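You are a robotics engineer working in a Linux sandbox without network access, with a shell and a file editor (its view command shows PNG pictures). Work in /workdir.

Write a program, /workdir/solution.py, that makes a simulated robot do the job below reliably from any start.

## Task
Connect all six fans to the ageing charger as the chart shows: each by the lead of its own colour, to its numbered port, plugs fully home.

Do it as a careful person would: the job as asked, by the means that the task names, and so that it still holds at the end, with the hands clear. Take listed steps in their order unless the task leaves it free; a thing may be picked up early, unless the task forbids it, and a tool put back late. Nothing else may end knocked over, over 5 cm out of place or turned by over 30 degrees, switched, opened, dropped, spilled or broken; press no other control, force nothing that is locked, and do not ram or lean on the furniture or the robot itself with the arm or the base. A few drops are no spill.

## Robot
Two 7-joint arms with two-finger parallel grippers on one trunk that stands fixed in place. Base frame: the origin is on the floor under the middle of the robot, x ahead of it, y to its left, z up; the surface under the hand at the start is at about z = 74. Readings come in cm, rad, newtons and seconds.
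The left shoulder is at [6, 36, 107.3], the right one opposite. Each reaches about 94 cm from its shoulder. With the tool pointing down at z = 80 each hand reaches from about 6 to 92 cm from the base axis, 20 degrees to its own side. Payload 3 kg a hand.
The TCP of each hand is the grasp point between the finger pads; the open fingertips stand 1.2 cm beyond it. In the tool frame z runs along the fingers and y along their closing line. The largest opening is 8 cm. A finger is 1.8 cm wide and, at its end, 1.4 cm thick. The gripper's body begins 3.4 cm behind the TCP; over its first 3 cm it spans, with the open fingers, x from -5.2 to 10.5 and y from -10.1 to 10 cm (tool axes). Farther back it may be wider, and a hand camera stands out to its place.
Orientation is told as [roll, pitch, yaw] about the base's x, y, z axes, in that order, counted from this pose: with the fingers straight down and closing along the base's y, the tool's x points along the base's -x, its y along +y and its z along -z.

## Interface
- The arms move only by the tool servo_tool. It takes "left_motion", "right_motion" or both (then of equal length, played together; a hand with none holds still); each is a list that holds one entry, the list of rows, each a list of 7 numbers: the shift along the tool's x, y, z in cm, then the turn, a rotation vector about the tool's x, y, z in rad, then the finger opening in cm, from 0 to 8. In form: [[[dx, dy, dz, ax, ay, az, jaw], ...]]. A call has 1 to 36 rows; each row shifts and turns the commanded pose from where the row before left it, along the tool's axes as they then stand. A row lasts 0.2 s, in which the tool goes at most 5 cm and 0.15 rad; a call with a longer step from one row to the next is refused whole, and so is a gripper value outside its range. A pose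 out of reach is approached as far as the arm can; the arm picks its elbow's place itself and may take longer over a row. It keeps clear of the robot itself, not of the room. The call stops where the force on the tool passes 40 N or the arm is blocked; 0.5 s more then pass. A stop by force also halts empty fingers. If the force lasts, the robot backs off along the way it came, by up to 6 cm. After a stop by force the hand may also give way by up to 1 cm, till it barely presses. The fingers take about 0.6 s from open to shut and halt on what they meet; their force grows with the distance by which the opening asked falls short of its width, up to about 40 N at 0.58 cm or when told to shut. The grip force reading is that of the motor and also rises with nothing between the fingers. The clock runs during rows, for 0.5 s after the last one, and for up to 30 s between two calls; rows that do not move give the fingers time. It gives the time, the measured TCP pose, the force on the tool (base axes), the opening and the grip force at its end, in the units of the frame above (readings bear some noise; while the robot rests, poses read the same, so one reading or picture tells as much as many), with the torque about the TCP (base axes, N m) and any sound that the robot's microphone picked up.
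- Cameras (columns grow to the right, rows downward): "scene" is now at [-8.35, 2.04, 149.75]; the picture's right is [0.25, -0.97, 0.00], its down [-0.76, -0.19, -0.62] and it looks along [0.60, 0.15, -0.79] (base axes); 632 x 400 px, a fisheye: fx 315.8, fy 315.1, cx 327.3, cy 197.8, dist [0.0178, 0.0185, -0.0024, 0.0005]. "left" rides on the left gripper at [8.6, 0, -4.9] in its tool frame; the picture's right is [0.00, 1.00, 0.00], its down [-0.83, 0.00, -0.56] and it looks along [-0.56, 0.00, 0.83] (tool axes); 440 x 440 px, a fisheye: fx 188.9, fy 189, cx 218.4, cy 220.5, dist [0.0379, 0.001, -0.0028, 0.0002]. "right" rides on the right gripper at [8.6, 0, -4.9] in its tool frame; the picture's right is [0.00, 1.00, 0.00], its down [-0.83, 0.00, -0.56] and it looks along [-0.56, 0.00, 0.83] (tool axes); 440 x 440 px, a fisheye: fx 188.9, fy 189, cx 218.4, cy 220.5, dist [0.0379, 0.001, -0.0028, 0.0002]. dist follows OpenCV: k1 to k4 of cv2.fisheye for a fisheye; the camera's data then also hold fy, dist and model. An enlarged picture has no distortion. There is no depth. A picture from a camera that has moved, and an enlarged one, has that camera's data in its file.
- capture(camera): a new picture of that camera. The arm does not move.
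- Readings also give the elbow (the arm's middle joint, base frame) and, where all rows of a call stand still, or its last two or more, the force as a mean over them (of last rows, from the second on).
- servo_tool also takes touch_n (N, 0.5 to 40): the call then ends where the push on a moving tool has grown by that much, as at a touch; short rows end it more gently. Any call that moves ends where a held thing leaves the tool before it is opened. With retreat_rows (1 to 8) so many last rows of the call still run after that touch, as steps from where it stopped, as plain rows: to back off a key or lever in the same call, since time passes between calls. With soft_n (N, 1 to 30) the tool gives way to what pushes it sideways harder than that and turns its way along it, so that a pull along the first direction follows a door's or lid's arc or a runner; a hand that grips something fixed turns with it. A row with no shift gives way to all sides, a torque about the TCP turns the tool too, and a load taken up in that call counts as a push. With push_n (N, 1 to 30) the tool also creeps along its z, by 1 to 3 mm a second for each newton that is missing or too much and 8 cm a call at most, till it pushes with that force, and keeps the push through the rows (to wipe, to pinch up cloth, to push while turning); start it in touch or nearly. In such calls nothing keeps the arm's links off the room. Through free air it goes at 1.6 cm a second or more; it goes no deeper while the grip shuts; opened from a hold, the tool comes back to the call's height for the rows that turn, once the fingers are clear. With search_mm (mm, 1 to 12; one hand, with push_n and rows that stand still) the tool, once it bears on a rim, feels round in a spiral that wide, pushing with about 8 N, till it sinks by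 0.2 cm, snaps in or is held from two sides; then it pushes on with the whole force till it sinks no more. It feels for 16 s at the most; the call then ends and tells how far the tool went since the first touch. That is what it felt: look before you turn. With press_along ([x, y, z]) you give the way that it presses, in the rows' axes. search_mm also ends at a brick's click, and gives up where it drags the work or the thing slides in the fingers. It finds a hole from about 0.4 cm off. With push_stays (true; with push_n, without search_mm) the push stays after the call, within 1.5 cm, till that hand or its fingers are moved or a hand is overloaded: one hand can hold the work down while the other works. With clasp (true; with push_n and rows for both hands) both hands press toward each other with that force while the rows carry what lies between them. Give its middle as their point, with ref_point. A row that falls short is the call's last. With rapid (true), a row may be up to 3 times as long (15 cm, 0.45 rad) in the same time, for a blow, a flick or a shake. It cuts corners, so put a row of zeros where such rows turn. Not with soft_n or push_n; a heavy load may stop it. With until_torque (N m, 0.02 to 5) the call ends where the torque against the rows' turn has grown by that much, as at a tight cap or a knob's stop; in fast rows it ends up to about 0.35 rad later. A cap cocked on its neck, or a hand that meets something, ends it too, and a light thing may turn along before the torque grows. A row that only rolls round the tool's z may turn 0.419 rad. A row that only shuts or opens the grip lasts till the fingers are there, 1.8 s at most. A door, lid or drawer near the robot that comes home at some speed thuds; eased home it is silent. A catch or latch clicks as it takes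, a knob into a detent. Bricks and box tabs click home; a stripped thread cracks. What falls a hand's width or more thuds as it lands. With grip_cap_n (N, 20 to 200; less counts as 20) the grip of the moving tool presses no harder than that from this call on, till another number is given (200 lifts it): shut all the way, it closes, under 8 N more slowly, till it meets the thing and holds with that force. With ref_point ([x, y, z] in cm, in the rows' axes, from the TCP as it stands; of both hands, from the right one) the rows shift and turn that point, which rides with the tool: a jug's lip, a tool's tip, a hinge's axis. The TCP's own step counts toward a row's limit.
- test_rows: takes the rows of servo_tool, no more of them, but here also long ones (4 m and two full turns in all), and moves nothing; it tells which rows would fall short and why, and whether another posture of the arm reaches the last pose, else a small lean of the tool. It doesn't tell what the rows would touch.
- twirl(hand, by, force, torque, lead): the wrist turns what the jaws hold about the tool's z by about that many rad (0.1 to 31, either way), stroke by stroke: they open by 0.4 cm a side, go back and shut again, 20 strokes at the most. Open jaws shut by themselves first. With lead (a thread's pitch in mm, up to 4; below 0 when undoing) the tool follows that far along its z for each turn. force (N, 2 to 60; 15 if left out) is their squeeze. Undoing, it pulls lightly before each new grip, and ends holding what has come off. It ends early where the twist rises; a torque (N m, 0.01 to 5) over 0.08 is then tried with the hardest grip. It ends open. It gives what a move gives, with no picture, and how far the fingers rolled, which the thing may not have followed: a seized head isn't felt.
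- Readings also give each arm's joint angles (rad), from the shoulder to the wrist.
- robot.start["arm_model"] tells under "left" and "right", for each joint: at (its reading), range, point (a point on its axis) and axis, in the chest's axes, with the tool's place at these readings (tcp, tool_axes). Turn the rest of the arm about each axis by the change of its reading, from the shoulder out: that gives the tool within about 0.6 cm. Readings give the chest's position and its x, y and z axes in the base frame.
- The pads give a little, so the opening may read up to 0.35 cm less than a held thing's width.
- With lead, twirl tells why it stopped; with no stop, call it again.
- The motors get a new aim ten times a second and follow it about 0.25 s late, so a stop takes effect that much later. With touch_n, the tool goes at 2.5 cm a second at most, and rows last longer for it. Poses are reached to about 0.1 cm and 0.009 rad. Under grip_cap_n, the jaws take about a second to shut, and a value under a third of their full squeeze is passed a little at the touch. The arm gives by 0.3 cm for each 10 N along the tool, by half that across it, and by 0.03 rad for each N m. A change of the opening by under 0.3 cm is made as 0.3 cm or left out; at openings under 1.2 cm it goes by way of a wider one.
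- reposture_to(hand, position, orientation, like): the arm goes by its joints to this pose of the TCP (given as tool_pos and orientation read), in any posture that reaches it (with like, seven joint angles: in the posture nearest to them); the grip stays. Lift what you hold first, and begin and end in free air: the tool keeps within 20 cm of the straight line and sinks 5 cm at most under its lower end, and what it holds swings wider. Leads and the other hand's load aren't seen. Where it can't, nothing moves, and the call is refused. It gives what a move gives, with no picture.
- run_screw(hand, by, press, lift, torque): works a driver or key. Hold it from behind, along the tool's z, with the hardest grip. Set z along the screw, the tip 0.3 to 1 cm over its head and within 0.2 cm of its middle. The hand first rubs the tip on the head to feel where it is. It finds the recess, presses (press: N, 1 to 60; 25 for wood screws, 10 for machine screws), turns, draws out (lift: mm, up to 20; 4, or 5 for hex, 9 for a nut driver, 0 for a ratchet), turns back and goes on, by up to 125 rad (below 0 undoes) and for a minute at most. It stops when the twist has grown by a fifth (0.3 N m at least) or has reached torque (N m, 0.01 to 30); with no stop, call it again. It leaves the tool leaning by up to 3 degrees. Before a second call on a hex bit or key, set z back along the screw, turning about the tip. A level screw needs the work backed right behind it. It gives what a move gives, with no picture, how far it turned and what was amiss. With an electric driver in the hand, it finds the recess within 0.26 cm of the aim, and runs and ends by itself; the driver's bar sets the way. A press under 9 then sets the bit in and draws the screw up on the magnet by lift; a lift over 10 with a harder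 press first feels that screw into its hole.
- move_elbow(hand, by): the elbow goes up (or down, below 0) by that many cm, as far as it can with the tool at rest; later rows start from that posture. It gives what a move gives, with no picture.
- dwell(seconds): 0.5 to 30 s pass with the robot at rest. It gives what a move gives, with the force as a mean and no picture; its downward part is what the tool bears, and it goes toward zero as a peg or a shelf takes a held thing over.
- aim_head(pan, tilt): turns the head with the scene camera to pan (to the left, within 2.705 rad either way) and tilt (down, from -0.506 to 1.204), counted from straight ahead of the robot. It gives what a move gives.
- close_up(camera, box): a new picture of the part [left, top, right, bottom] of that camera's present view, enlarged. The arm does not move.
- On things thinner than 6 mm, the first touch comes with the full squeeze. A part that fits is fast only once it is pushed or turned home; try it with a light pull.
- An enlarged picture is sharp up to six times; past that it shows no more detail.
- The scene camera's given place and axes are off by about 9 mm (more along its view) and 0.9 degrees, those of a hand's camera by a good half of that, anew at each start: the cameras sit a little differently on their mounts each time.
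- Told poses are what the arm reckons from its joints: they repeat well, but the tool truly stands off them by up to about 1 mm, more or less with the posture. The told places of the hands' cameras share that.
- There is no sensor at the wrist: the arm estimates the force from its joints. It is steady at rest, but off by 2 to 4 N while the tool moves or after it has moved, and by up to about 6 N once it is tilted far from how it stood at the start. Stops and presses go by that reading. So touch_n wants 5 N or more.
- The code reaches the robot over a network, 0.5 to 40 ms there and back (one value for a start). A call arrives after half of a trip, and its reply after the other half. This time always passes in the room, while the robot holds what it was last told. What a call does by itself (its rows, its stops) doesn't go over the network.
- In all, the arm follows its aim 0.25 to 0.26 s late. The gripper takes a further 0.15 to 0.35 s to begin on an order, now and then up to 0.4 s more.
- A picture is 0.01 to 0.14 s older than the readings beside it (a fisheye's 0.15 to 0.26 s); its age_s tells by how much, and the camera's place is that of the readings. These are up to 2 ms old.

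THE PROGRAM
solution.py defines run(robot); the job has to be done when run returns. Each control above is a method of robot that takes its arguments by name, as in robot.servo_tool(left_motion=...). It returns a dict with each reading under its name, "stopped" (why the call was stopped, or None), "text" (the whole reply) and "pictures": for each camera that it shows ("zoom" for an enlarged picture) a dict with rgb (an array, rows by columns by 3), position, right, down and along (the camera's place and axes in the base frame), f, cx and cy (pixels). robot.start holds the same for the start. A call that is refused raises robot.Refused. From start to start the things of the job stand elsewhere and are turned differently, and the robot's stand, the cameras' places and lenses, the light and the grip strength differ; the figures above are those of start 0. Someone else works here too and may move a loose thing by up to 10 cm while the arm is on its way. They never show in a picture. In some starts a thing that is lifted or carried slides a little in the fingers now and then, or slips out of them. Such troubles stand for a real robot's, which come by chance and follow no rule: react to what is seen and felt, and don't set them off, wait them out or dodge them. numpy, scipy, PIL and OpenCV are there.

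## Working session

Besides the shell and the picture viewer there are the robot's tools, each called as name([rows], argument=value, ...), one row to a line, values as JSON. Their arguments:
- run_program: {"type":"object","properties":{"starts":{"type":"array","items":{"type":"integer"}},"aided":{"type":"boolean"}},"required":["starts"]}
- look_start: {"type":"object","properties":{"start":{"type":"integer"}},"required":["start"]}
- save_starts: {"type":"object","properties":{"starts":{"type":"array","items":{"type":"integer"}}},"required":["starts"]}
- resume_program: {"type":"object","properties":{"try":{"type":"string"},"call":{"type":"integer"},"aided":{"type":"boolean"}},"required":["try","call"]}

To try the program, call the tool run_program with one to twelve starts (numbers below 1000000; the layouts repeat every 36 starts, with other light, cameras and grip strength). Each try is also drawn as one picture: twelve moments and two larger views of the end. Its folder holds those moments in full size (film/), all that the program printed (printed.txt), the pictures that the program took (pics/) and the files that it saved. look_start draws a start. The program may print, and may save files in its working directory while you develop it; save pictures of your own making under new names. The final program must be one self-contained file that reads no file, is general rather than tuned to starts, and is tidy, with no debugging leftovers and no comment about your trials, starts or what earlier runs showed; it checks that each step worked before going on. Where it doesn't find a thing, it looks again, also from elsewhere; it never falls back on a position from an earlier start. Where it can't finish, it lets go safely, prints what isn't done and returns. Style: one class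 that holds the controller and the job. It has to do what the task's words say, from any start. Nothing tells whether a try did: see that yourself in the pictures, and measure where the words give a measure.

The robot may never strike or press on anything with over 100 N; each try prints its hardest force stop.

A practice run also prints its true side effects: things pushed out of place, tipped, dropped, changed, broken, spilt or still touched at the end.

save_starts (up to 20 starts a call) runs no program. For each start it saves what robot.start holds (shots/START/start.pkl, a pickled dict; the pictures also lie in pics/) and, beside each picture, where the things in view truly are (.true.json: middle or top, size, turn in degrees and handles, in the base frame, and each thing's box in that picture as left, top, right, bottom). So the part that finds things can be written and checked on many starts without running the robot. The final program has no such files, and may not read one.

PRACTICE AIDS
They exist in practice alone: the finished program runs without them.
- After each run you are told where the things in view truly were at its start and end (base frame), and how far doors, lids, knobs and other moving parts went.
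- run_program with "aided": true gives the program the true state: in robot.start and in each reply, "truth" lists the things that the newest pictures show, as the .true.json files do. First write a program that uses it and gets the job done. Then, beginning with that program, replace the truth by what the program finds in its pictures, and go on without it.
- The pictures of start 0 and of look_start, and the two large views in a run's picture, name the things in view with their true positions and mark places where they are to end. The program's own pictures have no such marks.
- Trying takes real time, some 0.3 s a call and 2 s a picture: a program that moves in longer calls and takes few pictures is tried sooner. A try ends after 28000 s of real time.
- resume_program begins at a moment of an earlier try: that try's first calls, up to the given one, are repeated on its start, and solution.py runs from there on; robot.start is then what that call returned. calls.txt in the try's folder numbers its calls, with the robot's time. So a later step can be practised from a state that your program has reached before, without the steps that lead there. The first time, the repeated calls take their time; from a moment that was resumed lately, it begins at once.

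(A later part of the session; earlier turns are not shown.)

```bash
cd /workdir && cat src/20_survey.py src/30_find.py
```

```text
    # ---------------------------------------------------------------- the bench

    def on_bench(self, points):
        return placed(inverse(self.bench), points)

    def drawn_back(self, target, distance):
        """The pose, that much farther from the bench's face."""
        return pose(*-distance * self.bench[:3, 0]) @ target

    def find_racks(self, view):
        """The bench's rough pose, from the two wooden racks either side of the charger."""
        xs, ys, cell = np.arange(25, 115, 0.5), np.arange(-70, 70, 0.5), 0.5
        rgb = self.seen_at(view, grid(xs, ys, [TABLE_Z + 3.0])[:, :, 0]) + 4
        table = np.median(rgb[(xs > 45) & (xs < 85)][:, np.abs(ys) < 45], (0, 1))
        red, green, blue = np.moveaxis(rgb / table, -1, 0)
        wood = np.clip((0.7 - blue / red) / 0.2, 0, 1) * np.clip((0.92 - green / red) / 0.12, 0, 1) * (green > blue)
        offsets = grid(np.arange(-25, 25.1, cell), np.arange(-45, 45.1, cell), [0.0])[:, :, 0]
        best = (0.12, None)
        for yaw in np.radians(np.arange(-24, 25, 2)):
            ahead, aside, _ = np.moveaxis(np.abs(placed(pose(x=-4.5) @ pose(yaw=-yaw), offsets)), -1, 0)
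            racks = (ahead < 7.5) & (aside > 10.5) & (aside < 32.5)
            around = (ahead < 12) & (aside < 37) & ~racks
            template = (racks / racks.sum() - around / around.sum()).astype(np.float32)
            score = cv2.filter2D(wood, -1, template, borderType=cv2.BORDER_CONSTANT)
            i, j = np.unravel_index(score.argmax(), score.shape)
            if score[i, j] > best[0]:
                best = (score[i, j], pose(xs[i], ys[j], TABLE_Z, yaw=yaw))
        return best[1]

    @staticmethod
    def dark_marks(bright, size, share):
        """Label picture and boxes (left, top, width, height, area) of the marks darker than their ground."""
        ground = cv2.morphologyEx(cv2.GaussianBlur(bright, (0, 0), 1), cv2.MORPH_CLOSE, np.ones((size, size)))
        _, labels, boxes, _ = cv2.connectedComponentsWithStats((bright < share * ground).astype(np.uint8))
        return labels, boxes

    @staticmethod
    def match_colours(samples, palette):
        """Names six samples of colour after a palette, each name once."""
        def tints(colours):
            logs = np.log(np.array(colours, float) + 0.05)
            logs -= logs.mean(0)
            logs -= logs.mean(1, keepdims=True)
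            return logs / np.linalg.norm(logs)

        gaps = np.linalg.norm(tints(samples)[:, None] - tints([palette[colour] for colour in COLOURS]), axis=2)
        return [COLOURS[index] for index in linear_sum_assignment(gaps ** 2)[1]]

    def read_chart(self, view):
        """The port number for each colour: each ruled line of the chart joins a swatch to a digit."""
        cell = 0.06
        points = placed(self.bench, grid([CHART_X], np.arange(26, -26, -cell), np.arange(36, 4, -cell))[0])
        rgb = np.ascontiguousarray(self.seen_at(view, points).transpose(1, 0, 2))
        labels, boxes = self.dark_marks(rgb.mean(2), 31, 0.7)
        lines = sorted((box for box in boxes if 7 < box[2] * cell < 14 and box[3] * cell < 0.9), key=lambda box: box[1])
        swatches, glyphs = [], []
        for left, top, width, height, _ in lines:
            row, column = top + height // 2, int(left - 1.31 * width)
            digits = [(index, box) for index, box in enumerate(boxes) if 0.1 < (box[0] - left - width) / width < 0.5
                      and abs(box[1] + box[3] / 2 - row) * cell < 0.9 and 1.5 < box[3] * cell < 3.5]
            if len(digits) == 1 and column > 10:
                index, (x, y, w, h, _) = digits[0]
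                ink = (labels[y:y + h, x:x + w] == index).astype(np.float32)
                glyphs.append(cv2.resize(ink, (5, 8), interpolation=cv2.INTER_AREA).ravel())
                swatches.append(np.median(rgb[row - 8:row + 8, column - 10:column + 10], (0, 1)))
        if len(glyphs) != len(COLOURS):
            return None
        patterns = [[int(level) for level in digit.replace(" ", "")] for digit in DIGITS]
        likeness = np.corrcoef(glyphs, patterns)[:6, 6:]
        rows, numbers = linear_sum_assignment(-likeness)
        if likeness[rows, numbers].min() < 0.5:
            return None
        return dict(zip(self.match_colours(swatches, LEAD_COLOURS), (int(number) + 1 for number in numbers)))

    def find_bench(self):
        """Finds the racks and reads the chart with the head's camera."""
        for pan, tilt in HEAD_VIEWS:
            self.call("aim_head", pan=pan, tilt=tilt)
            view = self.capture("scene")
            self.bench = self.find_racks(view)
            if self.bench is not None:
                sheet = self.box(self.bench, [CHART_X], [-24, 24], [6, 34])
                self.chart = self.read_chart(self.close_up("scene", sheet, view))
                if self.chart:
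                    return True
        return False

    def viewpoint(self, hand, point, distance, bearing, elevation, slant=0.6):
        """A pose of the hand whose camera looks at a point, slant radians ahead of the fingers' way."""
        ray = pose(*point, yaw=angles(self.bench)[2] + bearing) @ pose(pitch=elevation)
        eye = ray @ pose(x=-distance, pitch=slant - np.pi / 2)
        return self.within_reach(hand, eye @ pose(*-(self.mount[hand] @ self.mount_error[hand])[:3, 3]))

    def brightness_at(self, view, points):
        return self.seen_at(view, points, view["rgb"].max(2).astype(np.float32), np.nan)

    def find_port_row(self, view):
        """Where six solid dark slots stand in an even row on the charger's face, from left to right."""
        cell = 0.04
        points = placed(self.bench, grid([0.0], np.arange(16, -16, -cell), np.arange(-2, 10, cell))[0])
        _, boxes = self.dark_marks(np.nan_to_num(self.brightness_at(view, points)), 35, 0.5)
        slots = np.array([(top + height / 2, left + width / 2) for left, top, width, height, area in boxes
                          if 0.9 < height * cell < 1.9 and 0.35 < width * cell < 0.95 and area > 0.7 * width * height])
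        best = (0.3, [])
        for first, last in itertools.permutations(slots, 2):
            if 11 < (last[0] - first[0]) * cell < 20:
                gaps = np.linalg.norm(np.linspace(first, last, 6)[:, None] - slots, axis=2) * cell
                if gaps.min(1).max() < best[0]:
                    best = (gaps.min(1).max(), points[tuple(slots[gaps.argmin(1)].astype(int).T)])
        return best[1]

    def find_port(self, view, middle, kind, reach):
        """Looks on the bench's face for a port's dark mouth, within reach (sideways, upward) of a point."""
        cell, rim = 0.01, 8
        frame = pose(*middle, yaw=angles(self.bench)[2])
        half = np.round(np.array(PORT_SIZE[kind]) / 2 / cell).astype(int)
        span = np.round(np.array(reach) / cell).astype(int)
        ys, zs = (np.arange(-count, count + 1) * cell for count in half + span + rim)
        bright = self.brightness_at(view, placed(frame, grid([0.0], ys, zs)[0]))
        if not np.isfinite(bright).all():
            return None
        beyond = (np.abs(grid(*(np.arange(-count, count + 1) for count in half + rim))) - half).max(-1)
        ring, lining = beyond > 0, (beyond <= 0) & (beyond > -rim)
        template = (ring / ring.sum() - lining / lining.sum()).astype(np.float32)
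        score = cv2.matchTemplate(np.log(cv2.GaussianBlur(bright, (0, 0), 1.5) + 20), template, cv2.TM_CCORR)
        shift = np.array(np.unravel_index(score.argmax(), score.shape)) - span
        if score.max() < 0.15 or (np.abs(shift) >= span).any():
            return None
        return placed(frame, [0, *(shift * cell)])

    def adjust(self, hand, sightings):
        """Fits the bench's pose and the camera's seat on the hand to (view, ports, pixels) sightings."""
        def unpack(values):
            return self.bench @ pose(*values[:3], yaw=values[3]), pose(*values[4:10]), values[10:].reshape(-1, 3)

        def misses(values):
            bench, error, drifts = unpack(values)
            seen = [self.project(dict(view, pose=view["told"] @ error), placed(bench, ports) + drift) - pixels
                    for (view, ports, pixels), drift in zip(sightings, drifts)]
            priors = values[4:7] / 0.6, values[7:10] / 0.01, [(bench[2, 3] - TABLE_Z) / 0.03], drifts.ravel() / 0.05
            return np.concatenate([*priors, np.concatenate(seen).ravel() / 0.25])

        fit = least_squares(misses, np.zeros(10 + 3 * len(sightings)), loss="soft_l1", f_scale=2, x_scale="jac")
        self.bench, self.mount_error[hand], _ = unpack(fit.x)
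        return np.median(np.abs(fit.fun))

    def sight_ports(self, hand, ports, kind, sightings, *stand):
        """Looks at some ports from one place and, if it sees them, refines the fit; returns the view."""
        ports = np.array(ports)
        self.move(hand, self.viewpoint(hand, placed(self.bench, ports.mean(0)), *stand), jaw=8, settle=STILL)
        margin = (-2.0, 2.0) if sightings else (-4.5, 4.5)
        view = self.close_up(hand, [self.box(self.bench @ pose(*port), [0], margin, margin) for port in ports])
        guesses = self.find_port_row(view) if kind == "wide" else placed(self.bench, ports)
        found = [self.find_port(view, guess, kind, (0.5, 0.3)) for guess in guesses]
        seen = [index for index, point in enumerate(found) if point is not None]
        if len(seen) < 0.6 * len(ports):
            return None
        sightings.append((view, ports[seen], self.project(view, [found[index] for index in seen])))
        miss = self.adjust(hand, sightings)
        self.note("calibrate", hand, len(seen), miss, self.bench[:3, 3], angles(self.bench)[2], self.mount_error[hand][:3, 3], angles(self.mount_error[hand]))
        return view if miss < 3 else None

    def calibrate(self, hand):
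        """Places the bench and the hand's camera by the ports; returns the colours of the fans on that side."""
        side, sightings = SIDE[hand], []
        self.use(hand)
        for distance, bearing, elevation in CHARGER_VIEWS:
            if len(sightings) < 4:
                self.sight_ports(hand, CHARGER_PORTS, "wide", sightings, distance, bearing * side, elevation)
        if len(sightings) < 3:
            return None
        ports = [port for port in FAN_PORTS if port[1] * side > 0]
        for distance, bearing, elevation in RACK_VIEWS:
            view = self.sight_ports(hand, ports, "narrow", sightings, distance, bearing * side, elevation)
            if view is not None:
                self.benches[hand] = self.bench
                self.read_table(view)
                faces = [self.box(self.bench @ pose(*port), [0], np.linspace(-0.9, 0.9, 10), np.linspace(-1.3, -0.7, 5))
                         for port in ports]
                return list(np.median(self.seen_at(view, np.array(faces)), 1) * self.balance[hand])
        return None

    def survey(self):
        """Finds the port that each plug belongs in."""
        for hand in HANDS:
            self.park(hand)
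        if not self.find_bench():
            return False
        fans = []
        for hand in HANDS:
            fans += self.calibrate(hand) or []
        if len(fans) < len(FAN_PORTS):
            return False
        for colour, port in zip(self.match_colours(fans, FAN_COLOURS), FAN_PORTS):
            self.ports[colour, "narrow"] = pose(*port)
            self.ports[colour, "wide"] = pose(*CHARGER_PORTS[self.chart[colour] - 1])
        self.note("fans", self.match_colours(fans, FAN_COLOURS), np.round(fans), self.chart)
        return True

    # ---------------------------------------------------------------- loose plugs

    def tints(self, view):
        """Each pixel's brightness, and its colour as a departure from the table's grey."""
        rgb = cv2.GaussianBlur(view["rgb"].astype(np.float32), (0, 0), 0.7) * self.balance[view["camera"]]
        bright = rgb.mean(2)
        return bright, (rgb - bright[..., None]) / (bright[..., None] + 6)

    @staticmethod
    def hue_match(tint, lit, colour):
        way = np.array(LEAD_COLOURS[colour]) / np.mean(LEAD_COLOURS[colour]) - 1
        along = tint @ way / np.linalg.norm(way)
        across = np.sqrt(np.maximum((tint ** 2).sum(-1) - along ** 2, 0))
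        share = along * lit / np.linalg.norm(way) / np.mean(LEAD_COLOURS[colour])
        match = np.clip((along - 1.5 * across - 0.06) / 0.1, 0, 1) * np.clip((share - 0.2) / 0.4, 0, 1)
        return match.astype(np.float32)

    def read_table(self, view):
        """Adds to a view of the table the masks of each lead's colour and of all that is not bare table."""
        rows, columns = view["rgb"].shape[:2]
        pixels = grid(np.arange(4, rows, 8), np.arange(4, columns, 8))[..., ::-1]
        ahead = self.on_bench(self.on_plane(view, pixels, self.bench[:3, 3], self.bench[:3, 2]))[..., 0]
        bare = (ahead > -33) & (ahead < -0.5)
        coarse = cv2.blur(view["rgb"].astype(np.float32), (4, 4))[4::8, 4::8]
        grey = np.median(coarse[bare] if bare.any() else coarse.reshape(-1, 3), 0) + 1
        self.balance[view["camera"]] = grey.mean() / grey
        bright, tint = self.tints(view)
        table = ndimage.percentile_filter(np.where(bare, coarse.mean(2), grey.mean()), 40, size=25)
        lit = bright / (cv2.resize(table, (columns, rows)) + 1)
        strength = np.linalg.norm(tint, axis=2)
        view["masks"] = {colour: self.hue_match(tint, lit, colour) for colour in COLOURS if colour != "white"}
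        view["masks"]["white"] = np.clip((lit - 1.25) / 0.35, 0, 1) * np.clip((0.24 - strength) / 0.08, 0, 1)
        view["clutter"] = np.maximum(np.clip((lit - 1.25) / 0.35, 0, 1), np.clip((strength - 0.12) / 0.1, 0, 1))
        return view

    def cover(self, view, plug, kind, margin, metal=False):
        """The pixels that a plug's body, or its metal, takes up."""
        length, width, height = np.array(PLUG_SIZE[kind]) / 2 + margin
        span = [length - 2 * margin, length + METAL[kind]] if metal else [-length, length]
        corners = self.project(view, self.box(plug, span, [-width, width], [-height, height]))
        hull = cv2.convexHull(np.clip(corners, -3000, 3000).round().astype(np.int32))
        return cv2.fillConvexPoly(np.zeros(view["rgb"].shape[:2], np.uint8), hull, 1) > 0

    def labels(self, view, plug, key):
        """What each pixel shows: a lead (by its colour's index), the bare table, or the plug at that pose itself."""
        masks = np.array([view["masks"][colour] for colour in COLOURS])
        label = np.where(masks.max(0) > 0.5, masks.argmax(0), BARE)
        label[self.cover(view, plug, key[1], 0.1) & np.isin(label, [BARE, COLOURS.index(key[0])])] = ITSELF
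        label[self.cover(view, plug, key[1], 0.1, metal=True) & (label == COLOURS.index("white"))] = ITSELF
        return label

    def loose_mask(self, view, colour):
        """The mask of a lead without its seated plugs; undecided where another lead may hide it."""
        mask = np.maximum(view["masks"][colour], 0.45 * np.max([view["masks"][other] for other in COLOURS], 0))
        for kind in ENDS:
            if (colour, kind) in self.seated:
                mask[self.cover(view, self.home((colour, kind)), kind, 0.4)] = 0
        return mask

    def top_view(self, views, layer, frame, xs, ys):
        """The mean of a mask of several views, laid out on a plane; below zero where none sees it."""
        points = placed(frame, grid(xs, ys, [0.0])[:, :, 0])
        layers = np.array([self.seen_at(view, points, layer(view), np.nan) for view in views])
        count = np.isfinite(layers).sum(0)
        return np.where(count > 0, np.nansum(layers, 0) / np.maximum(count, 1), -1).astype(np.float32)

    @staticmethod
    def stencil(kind, yaw, cell):
        length, width, _ = PLUG_SIZE[kind]
        span = np.arange(-int(3.2 / cell), int(3.2 / cell) + 1) * cell
        x, y, _ = np.moveaxis(placed(pose(yaw=-yaw), grid(span, span, [0.0])[:, :, 0]), -1, 0)
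        beyond = np.maximum(np.abs(x) - length / 2, np.abs(y) - width / 2)
        body = np.clip(0.5 - beyond / cell, 0, 1)
        tail = (x < -length / 2) & (x > -length / 2 - 1.6) & (np.abs(y) < 0.25)
        nose = (x > length / 2 + METAL[kind] + 0.2) & (x < 3.1) & (np.abs(y) < 0.3)
        margin = (1 - body) * (beyond < 0.45) * (np.abs(y) > np.where(x < 0, 0.4, width / 2))
        parts = (0.8, body), (0.2, tail), (-0.8, margin), (-0.2, nose)
        return sum(weight * part / part.sum() for weight, part in parts).astype(np.float32)

    def spot_plugs(self, views, colour, kinds, xs, ys, height=0.5):
        """The likeliest poses of these ends of a lead, within a patch of the bench's table."""
        cell, frame = xs[1] - xs[0], self.bench @ pose(z=height)
        mask = np.maximum(self.top_view(views, lambda view: self.loose_mask(view, colour), frame, xs, ys), 0)
        mask[xs > -0.4] = 0
        yaws = np.radians(np.arange(-180, 180, 8))
        scores = np.array([[cv2.filter2D(mask, -1, self.stencil(kind, yaw, cell), borderType=cv2.BORDER_CONSTANT)
                            for yaw in yaws] for kind in kinds])
        spots = placed(frame, grid(xs, ys, [0.0])[:, :, 0])

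        def near(point, radius):
            return np.linalg.norm((spots - point)[..., :2], axis=2) < radius

        best, blobs = scores.max(1) - 0.5, []
        for point in itertools.chain(*(self.missed[colour, kind] for kind in kinds)):
            best[:, near(point, 3.5)] *= 0.3
        while len(blobs) < len(kinds) and best.max() > 0:
            middle = spots[np.unravel_index(best.max(0).argmax(), mask.shape)]
            peaks = [np.unravel_index(np.where(near(middle, 0.6), layer, -2).argmax(), mask.shape) for layer in best]
            blobs.append([(best[index, i, j], frame @ pose(xs[i], ys[j], yaw=yaws[scores[index, :, i, j].argmax()]))
                          for index, (i, j) in enumerate(peaks)])
            _, plug = max(blobs[-1], key=lambda blob: blob[0])
            best[:, near(middle, 1.8) | near(placed(plug, [-2.4, 0, 0]), 1.1)] = -1
        if not blobs:
            return {}
        pairs = zip(*linear_sum_assignment([[-score for score, _ in blob] for blob in blobs]))
        return {(colour, kinds[index]): blobs[blob][index][1] for blob, index in pairs}

    def loose_ends(self, colour):
        return [kind for kind in ENDS if (colour, kind) not in self.seated]

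    def hover(self, hand, point):
        """Brings the hand's camera over a point, with the fingers well above the bench."""
        eye = self.on_bench(point)
        target = self.bench @ pose(min(eye[0], -5), *eye[1:], pitch=-0.1) @ pose(*-self.mount[hand][:3, 3])
        self.travel(hand, self.within_reach(hand, target), SAFE_HEIGHT)

    def look_over(self, hand):
        """Views of the table on the hand's side, from high up."""
        self.use(hand)
        self.hover(hand, placed(self.bench, [-17, 17 * SIDE[hand], 30]))
        patches = [self.box(self.bench, [-31, -15, 0], np.add(y, [-15, 0, 15]) * SIDE[hand], [0]) for y in (3, 30)]
        return [self.read_table(self.close_up(hand, patch)) for patch in patches]

    def map_leads(self, views):
        xs, ys = np.arange(-32, 0, 0.15), np.arange(-48, 48, 0.15)
        for colour in filter(self.loose_ends, COLOURS):
            self.plugs.update(self.spot_plugs(views, colour, self.loose_ends(colour), xs, ys))

    def look_at(self, hand, plug, offset, half, scale=1.0):
        """A close view of the table round a plug, from an offset along and across it."""
        spot = pose(*plug[:2, 3], TABLE_Z, yaw=np.clip(angles(plug)[2], -0.6, 0.6))
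        self.hover(hand, placed(spot, np.multiply([*offset, 15], scale)))
        middle, span = pose(*placed(levelled(plug, 0.5), [-1.5, 0, 0])), [-half * scale, half * scale]
        return self.read_table(self.close_up(hand, self.box(middle, span, span, [0])))

    def spot_near(self, view, key, half):
        middle = self.on_bench(self.plugs[key][:3, 3])
        span = np.arange(-half, half, 0.1 if half < 8 else 0.15)
        found = self.spot_plugs([view], key[0], self.loose_ends(key[0]), middle[0] + span, middle[1] + span)
        self.plugs.update(found)
        return key in found

    def home_in(self, key, scale):
        """Follows a plug with the camera till it is where it was expected; returns whether it is."""
        for _ in range(3):
            hand, expected = self.choose_hand(key), self.plugs[key]
            self.use(hand)
            if self.spot_near(self.look_at(hand, expected, (-2, 0), 7, scale), key, 7.5):
                if np.linalg.norm((self.plugs[key] - expected)[:2, 3]) < 2.5:
                    return True
            elif not self.spot_near(self.look_at(hand, expected, (-3.5, 0), 12, 1.3), key, 16):
                break
        return False

    def inspect(self, key):
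        """Looks at a plug from three places, from farther off if it was missed before; returns the views, or None."""
        scale = (1.0, 1.45, 1.2, 1.7)[len(self.missed[key]) % 4]
        if self.home_in(key, scale):
            views = [self.look_at(self.active, self.plugs[key], offset, 5.3 * scale ** 0.5, scale)
                     for offset in ((-2, 0), (-8, 7.5), (-8, -7.5))]
            self.plugs[key], share = self.fit_lying(views, self.plugs[key], key)
            self.note("inspect", key, self.active, share, self.on_bench(self.plugs[key][:3, 3]), angles(self.plugs[key]))
            if share > 0.45:
                self.missed[key].clear()
                return views
        self.missed[key].append(self.plugs.pop(key)[:3, 3])
        return None
```

```bash
cd /workdir && cat src/40_fit.py src/50_grasp.py
```

```text
    # ---------------------------------------------------------------- a plug's exact pose

    @staticmethod
    def shells(kind):
        """Points on the plug's rounded body, on its sleeve, and round the cable that leaves it."""
        half = np.array(PLUG_SIZE[kind]) / 2
        ways = grid(*[np.linspace(0, 1, 4)] * 3).reshape(-1, 3)
        ways = ways[ways.max(1) == 1]
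        corner = half - ROUNDING + ROUNDING * ways / np.linalg.norm(ways, axis=1, keepdims=True)
        body = np.concatenate([corner * signs for signs in itertools.product((1, -1), repeat=3)])
        ring = np.array([[0, np.cos(turn), np.sin(turn)] for turn in np.linspace(0, 2 * np.pi, 24, endpoint=False)])
        sleeve, cable = (np.concatenate([ring * radius - [half[0] + back, 0, 0] for back, radius in ends])
                         for ends in (((0, 0.3), (0.8, 0.24)), ((0.75, 0.27), (3, 0.7))))
        return body, sleeve, cable

    def outline(self, view, plug, kind):
        """Points of the plug, in its own axes, that lie on its outline in a view, and the outline's normals."""
        shells = self.shells(kind)
        pixels = [self.project(view, placed(plug, shell)).astype(np.float32) for shell in shells]
        hulls = [cv2.convexHull(spots, returnPoints=False)[:, 0] for spots in pixels]
        points, normals = [], []
        for part, count in ((0, 80), (1, 24)):
            ring = np.append(hulls[part], hulls[part][0])
            others = [pixels[other][hulls[other]] for other in range(len(shells)) if other != part]
            edges = np.diff(pixels[part][ring], axis=0)
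            run = np.append(0, np.cumsum(np.linalg.norm(edges, axis=1)))
            for at in np.linspace(0, run[-1], count, endpoint=False):
                point = [np.interp(at, run, axis) for axis in shells[part][ring].T]
                spot = tuple(float(np.interp(at, run, axis)) for axis in pixels[part][ring].T)
                if all(cv2.pointPolygonTest(other, spot, True) < -3 for other in others):
                    edge = edges[np.searchsorted(run, at, "right") - 1]
                    points.append(point)
                    normals.append(np.array([edge[1], -edge[0]]) / np.linalg.norm(edge))
        return np.array(points), np.array(normals)

    def likeness(self, view, plug, key):
        """How much each pixel looks like the plug that is near this pose; None if nothing there has its colour."""
        colour, kind = key
        bright, tint = self.tints(view)
        core = self.box(plug, *(np.linspace(-0.45, 0.45, 7) * size for size in PLUG_SIZE[kind]))
        pixels = self.project(view, core)[None]
        brights, tints = self.sample(bright, pixels)[0], self.sample(tint, pixels)[0]
        if colour == "white":
            own = (np.linalg.norm(tints, axis=1) < 0.22) & (brights > 0.75 * np.percentile(brights, 85))
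        else:
            own = self.hue_match(tints, 3.0, colour) > 0.5
        if own.mean() < 0.15:
            return None
        level, usual = np.median(brights[own]), np.median(tints[own], 0)
        if colour == "white":
            return np.exp(-((tint - usual) ** 2).sum(2) / 0.2 ** 2) * np.clip((bright / level - 0.42) / 0.45, 0, 1)
        strength = np.linalg.norm(usual)
        along = tint @ usual / strength
        across = np.maximum((tint ** 2).sum(2) - along ** 2, 0)
        return (np.exp(-across / (0.1 + 0.08 * strength) ** 2) * np.clip((along / strength - 0.3) / 0.5, 0, 1)
                * np.clip(bright / level / 0.3, 0, 1)).astype(np.float32)

    def edges(self, view, like, plug, kind, reach, hidden):
        """Pairs points of the plug's outline with the edges that the view shows within reach of them."""
        points, normals = self.outline(view, plug, kind)
        shown = ~hidden(placed(plug, points)) if hidden else np.ones(len(points), bool)
        points, normals = points[shown], normals[shown]
        pixels = self.project(view, placed(plug, points))
        scale = view["f"] / placed(inverse(view["pose"]), plug[:3, 3])[2]
        steps = np.arange(-reach * scale - 3, reach * scale + 3, 0.25)
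        lines = pixels[:, None] + normals[:, None] * steps[:, None]
        colours = self.sample(view["rgb"].astype(np.float32), lines)
        slope = np.linalg.norm(ndimage.gaussian_filter1d(colours, 4, axis=1, order=1), axis=2)
        inside = self.sample(like, lines)
        fall = np.nan_to_num(np.clip(inside[:, :-24] - inside[:, 24:], 0, 1))
        score = slope[:, 12:-12] * np.minimum(fall, 0.5) * np.exp(-(steps[12:-12] / scale / reach) ** 2)
        rows, best = np.arange(len(points)), score.argmax(1)
        clear = fall[rows, best] > 0.15
        return points[clear], normals[clear] / scale, lines[rows, best + 12][clear], len(points)

    def fit_plug(self, views, likes, plug, kind, trust, hidden=None, pivot=0.0):
        """Fits the plug's outline to the views; returns its pose and the share of the outline that is borne out."""
        def moved(values):
            return plug @ pose(x=pivot) @ pose(*values) @ pose(x=-pivot)

        def gaps(values):
            return np.concatenate([((self.project(view, placed(moved(values), points)) - pixels) * normals).sum(1)
                                   for view, (points, normals, pixels, _) in zip(views, found)])

        def misses(values):
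            scaled = gaps(values) / (reach / 4)
            return np.append(np.sign(scaled) * np.sqrt(np.log1p(scaled ** 2)), values / trust)

        values = np.zeros(6)
        for reach in (0.4, 0.3, 0.2, 0.12, 0.08):
            found = [self.edges(view, like, moved(values), kind, reach, hidden) for view, like in zip(views, likes)]
            values = least_squares(misses, values, x_scale="jac", ftol=1e-4).x
        return moved(values), (np.abs(gaps(values)) < 0.04).sum() / max(1, sum(count for *_, count in found))

    def rough_fit(self, views, guess, key):
        """Shifts a plug's pose, along the first view's ray and sideways, to where all views show its colour."""
        core = grid(*(np.linspace(-0.45, 0.45, 5) * size for size in PLUG_SIZE[key[1]])).reshape(-1, 3)
        masks = [np.interp(self.loose_mask(view, key[0]), [0, 0.4, 1], [-1.5, 0.8, 1]).astype(np.float32)
                 for view in views]

        def likeliest(guesses):
            points = np.array([placed(guess, core) for guess in guesses])
            score = sum(self.seen_at(view, points, mask).mean(1) for view, mask in zip(views, masks))
            return guesses[(score - 0.4 * np.abs(np.array(guesses)[:, 2, 0])).argmax()]

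        for rises in (np.arange(-0.15, 9, 0.25), np.arange(-0.45, 0.46, 0.15)):
            ray = views[0]["pose"][:3, 3] - guess[:3, 3]
            guess = likeliest([pose(*ray / ray[2] * rise + guess[:3, 3], *angles(guess) + [0, pitch, 0])
                               for rise in rises for pitch in (0, 0.25, -0.25, 0.5, -0.5)])
            level = levelled(guess, guess[2, 3] - TABLE_Z)
            guess = likeliest([pose(*placed(level, [x, y, 0]), *angles(guess) + [0, 0, yaw])
                               for x in (0, 0.25, -0.25, 0.5, -0.5, 1, -1) for y in (0, 0.2, -0.2, 0.4, -0.4)
                               for yaw in (0, 0.15, -0.15, 0.3, -0.3)])
        return guess

    def fit_lying(self, views, rough, key):
        """The pose of a loose plug from several views, and the share of its outline that they bear out."""
        best = rough, 0.0
        for roll, yaw in ((0, 0), (0, np.pi), (0.8, 0), (-0.8, 0), (1.5, 0), (1.5, np.pi)):
            guess = self.rough_fit(views, rough @ pose(roll=roll, yaw=yaw), key)
            likes = [self.likeness(view, guess, key) for view in views]
            if any(like is None for like in likes):
                continue
            for view, like in zip(views, likes):
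                like[~np.isin(self.labels(view, guess, key), [BARE, ITSELF, COLOURS.index(key[0])])] = np.nan
            plug, share = self.fit_plug(views, likes, guess, key[1], [1, 1, 1, 0.3, 0.3, 0.3])
            if share > best[1] + 0.05:
                best = plug @ pose(roll=np.pi * (plug[2, 2] < 0)), share
            if best[1] > 0.9:
                break
        return best

    # ---------------------------------------------------------------- what lies round a plug

    def strands(self, views, plug, key):
        """For each colour, the points round a plug at which the views agree on a cable or another plug."""
        heights = np.arange(-1.5, 6, 0.16)
        points = placed(levelled(plug, 0), grid(np.arange(-8.5, 5, CELL), np.arange(-6, 6, CELL), heights))
        labels = []
        for view in views:
            label = np.pad(self.labels(view, plug, key), 1, constant_values=UNSEEN)
            pixels = np.clip(self.project(view, points).round() + 1, 0, np.array(label.shape[::-1]) - 1).astype(int)
            labels.append(label[pixels[..., 1], pixels[..., 0]])
        labels = np.array(labels)
        excused = ((labels == UNSEEN) & (heights < 4)) | ((labels != BARE) & (heights < plug[2, 3] - TABLE_Z + 0.2))
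        before_face = self.on_bench(points)[..., 0] < -0.5
        found = {}
        for index, colour in enumerate(COLOURS):
            votes = labels == index
            agreed = (votes | excused | ((labels == ITSELF) & (colour == key[0]))).all(0)
            taken = before_face & (votes.sum(0) > 1) & agreed
            runs = ndimage.label(taken, np.pad(np.ones((1, 1, 3)), ((1, 1), (1, 1), (0, 0))))[0][taken] - 1
            middles = np.array([np.bincount(runs, axis) / np.bincount(runs) for axis in points[taken].T]).T
            found[colour] = middles[(np.bincount(runs) > 1) & (middles[:, 2] > TABLE_Z - 0.3)]
        return found

    @staticmethod
    def follow_cable(points, plug, kind):
        """Poses along the cable that leaves a plug, and which of the points lie on it."""
        course = [plug @ pose(x=-PLUG_SIZE[kind][0] / 2 - back) for back in (0.1, 0.7)]
        while len(course) < 12:
            near = points[np.linalg.norm((points - placed(course[-1], [-0.7, 0, 0])) * [1, 1, 0.6], axis=1) < 0.5]
            if len(near) < 3:
                break
            x, y, z = course[-2][:3, 3] - near.mean(0)
            course.append(pose(*near.mean(0), pitch=-np.arctan2(z, np.hypot(x, y)), yaw=np.arctan2(y, x)))
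        gaps = np.linalg.norm((points[:, None] - np.array(course)[:, :3, 3]) * [1, 1, 0.6], axis=2)
        return course[3::2], gaps.min(1) < 0.65

    def other_plugs(self, view, key):
        """Points on the loose plugs round a plug, with their metal, which looks much like the table."""
        middle, span, points = self.on_bench(self.plugs[key][:3, 3]), np.arange(-7, 7, 0.15), []
        for colour in filter(self.loose_ends, COLOURS):
            found = self.spot_plugs([view], colour, self.loose_ends(colour), middle[0] + span, middle[1] + span)
            for (_, kind), plug in found.items():
                length, width, height = np.array(PLUG_SIZE[kind]) / 2
                if colour != key[0] or np.linalg.norm((plug - self.plugs[key])[:2, 3]) > 1.1:
                    xs, ys = np.arange(-length, length + METAL[kind], CELL), np.arange(-width, width, CELL)
                    points.append(self.box(plug, xs, ys, [height - 0.3]))
        return points

    def surroundings(self, views, key):
        """Places to hold a plug's own cable by, and the points of all else that lies or hangs round it."""
        strands = self.strands(views, self.plugs[key], key)
        course, own = self.follow_cable(strands[key[0]], self.plugs[key], key[1])
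        strands[key[0]] = strands[key[0]][~own]
        return course, np.concatenate([*strands.values(), *self.other_plugs(views[0], key)])

    # ---------------------------------------------------------------- picking up and laying down

    def neighbours(self, key):
        """The plugs whose ports are so near that they leave no room for a finger."""
        return {other for other, port in self.ports.items() if 0 < abs(self.ports[key][1, 3] - port[1, 3]) < 4}

    def has_neighbour(self, key):
        return bool(self.neighbours(key) & self.seated)

    def holds_for(self, key):
        """Where along the plug the fingers may stand while it goes in, the best place first."""
        if key[1] == "narrow":
            return -0.8, -0.4, -1.2, -0.1, -1.55
        return (REAR_HOLD,) if self.has_neighbour(key) else (-1.1, -0.7, -1.4, -0.3, REAR_HOLD)

    def home(self, key):
        """The pose of a plug that is fully in its port."""
        return self.bench @ self.ports[key] @ pose(x=RECESS[key[1]] - PLUG_SIZE[key[1]][0] / 2)

    def reaches_port(self, hand, key):
        return self.overreach(hand, self.home(key) @ pose(self.holds_for(key)[0] + 0.5, 0, 1)) < 1

    def body_clears(self, target):
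        """Whether the gripper's hub, rail and camera keep off the table, the charger, the fans and the seated plugs."""
        solids = [self.box(self.bench, [0, 1.5], np.arange(-31, 31.1, 0.5), [7.3])]
        for key in self.seated:
            length, width, height = np.array(PLUG_SIZE[key[1]]) / 2
            solids.append(self.box(self.home(key), [-length, 0], [-width, width], [height]))
            solids.append(self.box(self.home(key), [-length - 0.8], [0], [0.25]))
        x, y, z = placed(inverse(target), np.concatenate(solids)).T
        hub, rail = (np.hypot(x, y) < 5.6) & (z > 4.05), (np.abs(x) < 2) & (np.abs(y) < 10.4) & (z > 3)
        camera = (x < 0) & (x > -11) & (np.abs(y) < 3.5) & (z > 3)
        lowest = self.box(target, [-10.5, 2], [-10, 10], [3.2])[:, 2].min()
        return not (hub | rail | camera).any() and lowest > TABLE_Z + 1.2

    def can_stand(self, hand, target):
        return self.overreach(hand, target) < 1 and self.wrist_turns(hand, target) and self.body_clears(target)

    def finger_pose(self, place, height, tip, skew, lean, on_cable):
        """The hand's pose round a place on a plug or its cable, with the fingertips that far over its underside."""
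        _, pitch, yaw = angles(place)
        target = pose(*place[:3, 3], pitch=pitch * lean, yaw=yaw + skew) @ pose(z=FINGER_TIP + tip - height / 2)
        lowest = self.box(target, [-FINGER_WIDTH / 2, FINGER_WIDTH / 2], [0], [-FINGER_TIP])[:, 2].min() - TABLE_Z
        if place[2, 3] < TABLE_Z + 0.5:
            return pose(z=(0.05 if on_cable else tip) - lowest) @ target
        return pose(z=max(0, tip - lowest) - 0.2 * on_cable) @ target

    def grips(self, hand, key, course):
        """All ways to take a plug: (place along it, cost, hand's pose, width to hold, whether it can go in so)."""
        plug = self.plugs[key]
        holds = self.holds_for(key) if self.reaches_port(hand, key) and abs(angles(plug)[0]) < 0.65 else ()
        size = np.abs(plug[2, [[2, 1], [1, 2]]]) @ PLUG_SIZE[key[1]][1:] / np.hypot(*plug[2, 1:3])
        places = {along: (plug @ pose(x=along), *size) for along in holds + (-0.5, 0.2, -1.2, 0.9, REAR_HOLD)}
        places.update({-3.0 - index: (place, 0.6, 0.5) for index, place in enumerate(course)})
        for along, tip, skew, lean in itertools.product(places, (LOW_TIP, HIGH_TIP), SKEWS, (1, 0.6, 0)):
            place, width, height = places[along]
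            on_cable, by_rear = along < REAR_HOLD, along < -1.5
            too_skew = abs(skew) > 0.7 and abs(along) > 0.6 and not on_cable
            if too_skew or (by_rear and tip == HIGH_TIP) or (on_cable and lean):
                continue
            target = self.finger_pose(place, height, tip, skew, lean, on_cable)
            if not self.can_stand(hand, target):
                continue
            slant = abs(angles(place)[1]) * (1 - lean)
            direct = along in holds and abs(skew) < (0.2 if along == REAR_HOLD else 0.4) and slant < 0.16
            if direct:
                cost = 0.1 * holds.index(along) + (6 if by_rear else 2) * abs(skew) + slant
            else:
                cost = 2 + 0.1 * abs(along + 0.5) + on_cable * -along / 3 + 1.4 * abs(skew)
            cost += 0.8 * (tip == HIGH_TIP) + 0.01 * (1 - lean)
            yield along, cost, target, width / np.cos(skew) + FINGER_WIDTH * abs(np.tan(skew)), direct

    def choose_grip(self, hand, key, course, others):
        """The least crowded way to take a plug: (place along it, hand's pose, opening, whether it can go in so)."""
        low = others[others[:, 2] < self.plugs[key][2, 3] + PLUG_SIZE[key[1]][2] / 2 + 0.25]
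        thickness, choices = FINGER_THICKNESS + 0.15 * len(self.barred[key]), []
        for along, cost, target, across, direct in self.grips(hand, key, course):
            cost += sum(np.interp(abs(along - failed), [0.3, 1.2], [3, 0]) for failed in self.barred[key])
            x, y, z = placed(inverse(target), low).T
            beside = (np.abs(x) < FINGER_WIDTH / 2 + 0.05) & (z > -FINGER_TIP - 0.08)
            for play in (0.4, 0.22):
                hit = (beside & (np.abs(y) < across / 2 + play + thickness)).sum() * CELL ** 2
                crowding = min(6 * hit, 3 + hit)
                choices.append((cost + crowding + 0.2 * (play < 0.3), along, target, across + 2 * play, direct))
        best = min(choices, key=lambda choice: choice[0], default=None)
        self.note("grip", best and (round(best[0], 2), float(best[1]), round(best[2][2, 3] - TABLE_Z - FINGER_TIP, 2), round(best[3], 2), best[4], angles(inverse(self.plugs[key]) @ best[2])))
        return best and best[1:]

    def way_in(self, over, opening, others):
        """Where the shut fingers can come down to push aside the cables that hang over a plug; None if none does."""
        x, y, z = placed(inverse(over), others).T
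        x, y = x[z > -FINGER_TIP - 0.1], y[z > -FINGER_TIP - 0.1]

        def crowding(ahead, aside, gap):
            beside = np.abs(x - ahead) < FINGER_WIDTH / 2 + 0.4
            return (beside & (np.abs(y - aside) < gap / 2 + FINGER_THICKNESS + 0.25)).sum()

        if crowding(0, 0, opening) < 4:
            return None
        shifts = sorted(grid(np.arange(-4, 3.1, 0.5), np.arange(-4, 4.1, 0.5)).reshape(-1, 2),
                        key=lambda shift: np.linalg.norm(shift) + 0.5 * crowding(*shift, 0))
        return next(filter(self.body_clears, (over @ pose(*shift) for shift in shifts)), over)

    def take(self, hand, key, target, opening, others):
        """Comes down round a plug and shuts the fingers on it; returns whether they hold something."""
        top = self.plugs[key][2, 3] + np.abs(self.plugs[key][2, 1:3]) @ PLUG_SIZE[key[1]][1:] / 2
        over = pose(z=max(0.5, top + FINGER_TIP + 0.2 - target[2, 3])) @ target
        entry = self.way_in(over, opening, others)
        self.note("entry", None if entry is None else (inverse(over) @ entry)[:2, 3])
        first, jaw = (over, opening) if entry is None else (entry, 0)
        if self.move(hand, lifted(first, SAFE_HEIGHT), first @ pose(z=5.5), jaw=jaw, settle=1):
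            return False
        if self.move(hand, first @ pose(z=1.5), first @ pose(z=0.5), first, step=2, settle=1 + (entry is None)):
            return False
        if entry is not None and (self.move(hand, over, step=0.8, settle=1) or self.ease_open(hand, opening)):
            return False
        lag = pose(*(over - self.hand_pose(hand))[:3, 3])
        self.move(hand, lag @ target, step=0.2, touch_n=7, settle=1, pressing=True)
        short = (inverse(target) @ self.hand_pose(hand))[2, 3]
        self.note("down", lag[:3, 3], (inverse(target) @ self.hand_pose(hand))[:3, 3])
        return short < 0.45 and self.set_jaw(hand, 0) > 0.12

    def lift_out(self, hand, key, others):
        """Lifts a plug, drawing it back first from under any cable; returns why it was stopped, or None."""
        tip = placed(inverse(self.aim[hand]) @ self.plugs[key], [PLUG_SIZE[key[1]][0] / 2 + METAL[key[1]], 0, 0])
        x, y, z = placed(inverse(self.aim[hand]), others).T
        over = x[(x > -0.5) & (x < tip[0] + 0.3) & (np.abs(y - tip[1]) < 0.8) & (z > tip[2] + 0.6)]
        start = pose(z=0.7) @ self.aim[hand]
        back = start @ pose(x=-min(tip[0] + 0.6 - over.min(), 4.5)) if len(over) > 3 else start
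        back = back if self.can_stand(hand, back) else start
        self.note("unhook", (inverse(start) @ back)[0, 3])
        return self.move(hand, start, back, lifted(back, CARRY_HEIGHT), step=1.5, pressing=True)

    def hooked_side(self, hand):
        """The side of the finger that has a cable lying across its pad or its link, or zero."""
        sides, half = (1, -1), self.state[hand + "_grip_width"] / 2
        along, out = grid(np.arange(-0.6, 0.55, 0.1), np.arange(0.15, 2.7, 0.05)).reshape(-1, 2).T
        bands = [np.stack([along, side * (half + out), np.interp(out, [1.2, 2.7], [PAD_TOP, 2])], 1) for side in sides]
        view = self.close_up(hand, placed(self.hand_pose(hand), bands))
        bright, tint = (self.seen_at(view, placed(view["hand"], bands), layer) for layer in self.tints(view))
        hues = [self.hue_match(tint, 3.0, colour) for colour in COLOURS if colour != "white"]
        coloured = (np.max(hues, 0) > 0.5) & (bright > 25)
        white = bright > np.median(bright[:, out > 1.3], 1).max() * np.where(out < 0.68, 0.85, 1.6)
        covered = (coloured | white).mean(1)
        self.note("pads", covered)
        return sides[covered.argmax()] if covered.max() > 0.02 else 0

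    def rise(self, hand):
        """Lifts the empty hand, and tips off any cable that has caught on a finger."""
        self.move(hand, pose(z=1.5) @ self.aim[hand], self.raised(hand, SAFE_HEIGHT), step=2.5)
        back = np.clip(self.on_bench(self.aim[hand][:3, 3])[0] + 16, 0, 8)
        unturn = pose(yaw=-np.clip(angles(self.aim[hand])[2], -0.6, 0.6))
        start = self.drawn_back(self.aim[hand], back) @ unturn
        for roll, height in TIPS:
            side = self.hooked_side(hand)
            if not side:
                break
            upright = levelled(start, height) @ pose(y=side * 3)
            self.move(hand, self.raised(hand, height), upright @ pose(roll=side * roll), jaw=8, step=1.5, settle=STILL)
            self.move(hand, upright, settle=2)
            self.in_doubt = True

    def let_go(self, hand):
        self.ease_open(hand, self.state[hand + "_grip_width"] + 0.92)
        self.rise(hand)

    def anchor(self, view, key, xs, ys):
        """Follows a loose plug's cable over the table; returns the point that it gets to and the length up to there."""
        frame, cell, spots = self.bench @ pose(z=0.5), xs[1] - xs[0], grid(xs, ys)
        mask = self.top_view([view], lambda view: view["masks"][key[0]], frame, xs, ys)
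        lead = ndimage.binary_dilation(mask > 0.15, iterations=2)
        plug = self.on_plane(view, self.project(view, self.plugs[key][:3, 3]), frame[:3, 3], frame[:3, 2])
        away = np.linalg.norm(spots - placed(inverse(frame), plug)[:2], axis=2)
        front = reached = away <= away.min() + 1
        length = 1.0
        for step in range(int(17 / cell)):
            stride = ndimage.generate_binary_structure(2, 1 + step % 2)
            grown = ndimage.binary_dilation(reached, stride) & lead & ~reached
            if grown.any():
                front, reached, length = grown, reached | grown, length + cell
        return spots[front][away[front].argmax()], length

    def trail(self, key, target):
        """How far ahead of the fingers a plug lies once they have shut at this pose."""
        x, y, _ = placed(inverse(target), self.plugs[key][:3, 3])
        return np.copysign(np.hypot(x, y), x)

    def free_spot(self, hand, key, target):
        """Where the hand can lay a plug taken at this pose: clear of others, its cable drawn rather than pushed."""
        plug, cell = self.plugs[key], 0.25
        here = self.on_bench(plug[:3, 3])
        self.hover(hand, placed(self.bench, [min(here[0] - 10, -20), here[1], 26]))
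        view = self.read_table(self.close_up(hand, self.box(self.bench, [-28, -2], here[1] + np.array([-17, 17]), [0])))
        xs, ys = np.arange(-36, -0.5, cell), np.arange(-46, 46, cell)
        anchor, length = self.anchor(view, key, xs, ys)
        tangled = abs(angles(plug)[0]) > 0.4 or here[2] > 2
        others = view["clutter"] * (1 - 0.8 * cv2.dilate(view["masks"][key[0]], np.ones((5, 5))))
        layers = [self.top_view([view], lambda _: others, self.bench @ pose(z=z), xs, ys) for z in (0.3, 0.8, 2.2)]
        clutter = np.abs(layers).mean(0)
        spots = grid(xs + 1, ys)
        x, y = np.moveaxis(spots, -1, 0)

        def distance(point):
            return np.linalg.norm(spots - point[:2], axis=2)

        near, far = (ndimage.uniform_filter(clutter, size, mode="constant", cval=1) for size in ((16, 24), (24, 32)))
        cost = np.interp(x, [-12, -7], [1, 0.5]) * (50 * near + 12 * far)
        cost += sum(4 * np.exp(-(distance(self.on_bench(self.plugs[other][:3, 3])) / 4) ** 2)
                    for other in self.plugs if other != key)
        cost += sum(4 * np.exp(-(distance(point) / 5) ** 2) for point in self.awkward[key])
        self.awkward[key].append(here)
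        cost += 0.22 * distance(here) + 0.03 * np.abs(y - self.ports[key][1, 3])
        cost += 0.6 * np.maximum(length + 7 * tangled - distance(anchor), 0)
        cost[(x > -7) | (distance(self.ports[key[0], ENDS[key[1] == "wide"]][:, 3]) > 38)] = np.inf
        leeway = np.interp(x, [-12, -7], [1.2, 0.5])
        yaws = np.clip(np.arctan2(y - anchor[1], x - anchor[0]), -leeway, leeway)
        pitch = np.clip(angles(plug)[1], 0, 0.4)
        takers = [taker for taker in HANDS if self.reaches_port(taker, key)] or HANDS
        self.note("anchor", anchor, length, tangled)
        self.note("keep", dict(plugs=dict(self.plugs), key=key, target=target, seated=set(self.seated)))
        for index in np.argsort(cost, axis=None)[:6000]:
            spot = self.bench @ pose(x.flat[index], y.flat[index], LAY_HEIGHT, yaw=yaws.flat[index])
            next_grips = [pose(x=0.8) @ pose(*spot[:3, 3], pitch=pitch, yaw=yaw) @ pose(x=-0.8)
                          for yaw in (angles(spot)[2], np.clip(angles(plug)[2], -1.3, 1.3))]
            rest = spot @ pose(x=-self.trail(key, target))
            can_take = (all(self.can_stand(taker, grip) for grip in next_grips) for taker in takers)
            if self.can_stand(hand, rest) and any(can_take):
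                return rest
        return levelled(target, LAY_HEIGHT)

    def lay_down(self, hand, target):
        """Carries what the hand holds over the hanging cables to a pose on the table, and leaves it there."""
        while not self.body_clears(target):
            target = self.drawn_back(target, 0.5)
        self.note("lay", self.on_bench(target[:3, 3]), angles(target)[2])
        way = self.raised(hand, CARRY_HEIGHT), lifted(target, CARRY_HEIGHT), lifted(target, LAY_HEIGHT + 2.5)
        if not self.move(hand, *way, step=1.5, turn=0.1):
            self.move(hand, pose(z=0.4) @ target, step=0.3, touch_n=7, settle=1, pressing=True)
        if self.state[hand + "_grip_width"] < 0.6:
            self.set_jaw(hand, 4.5)
        self.let_go(hand)
```

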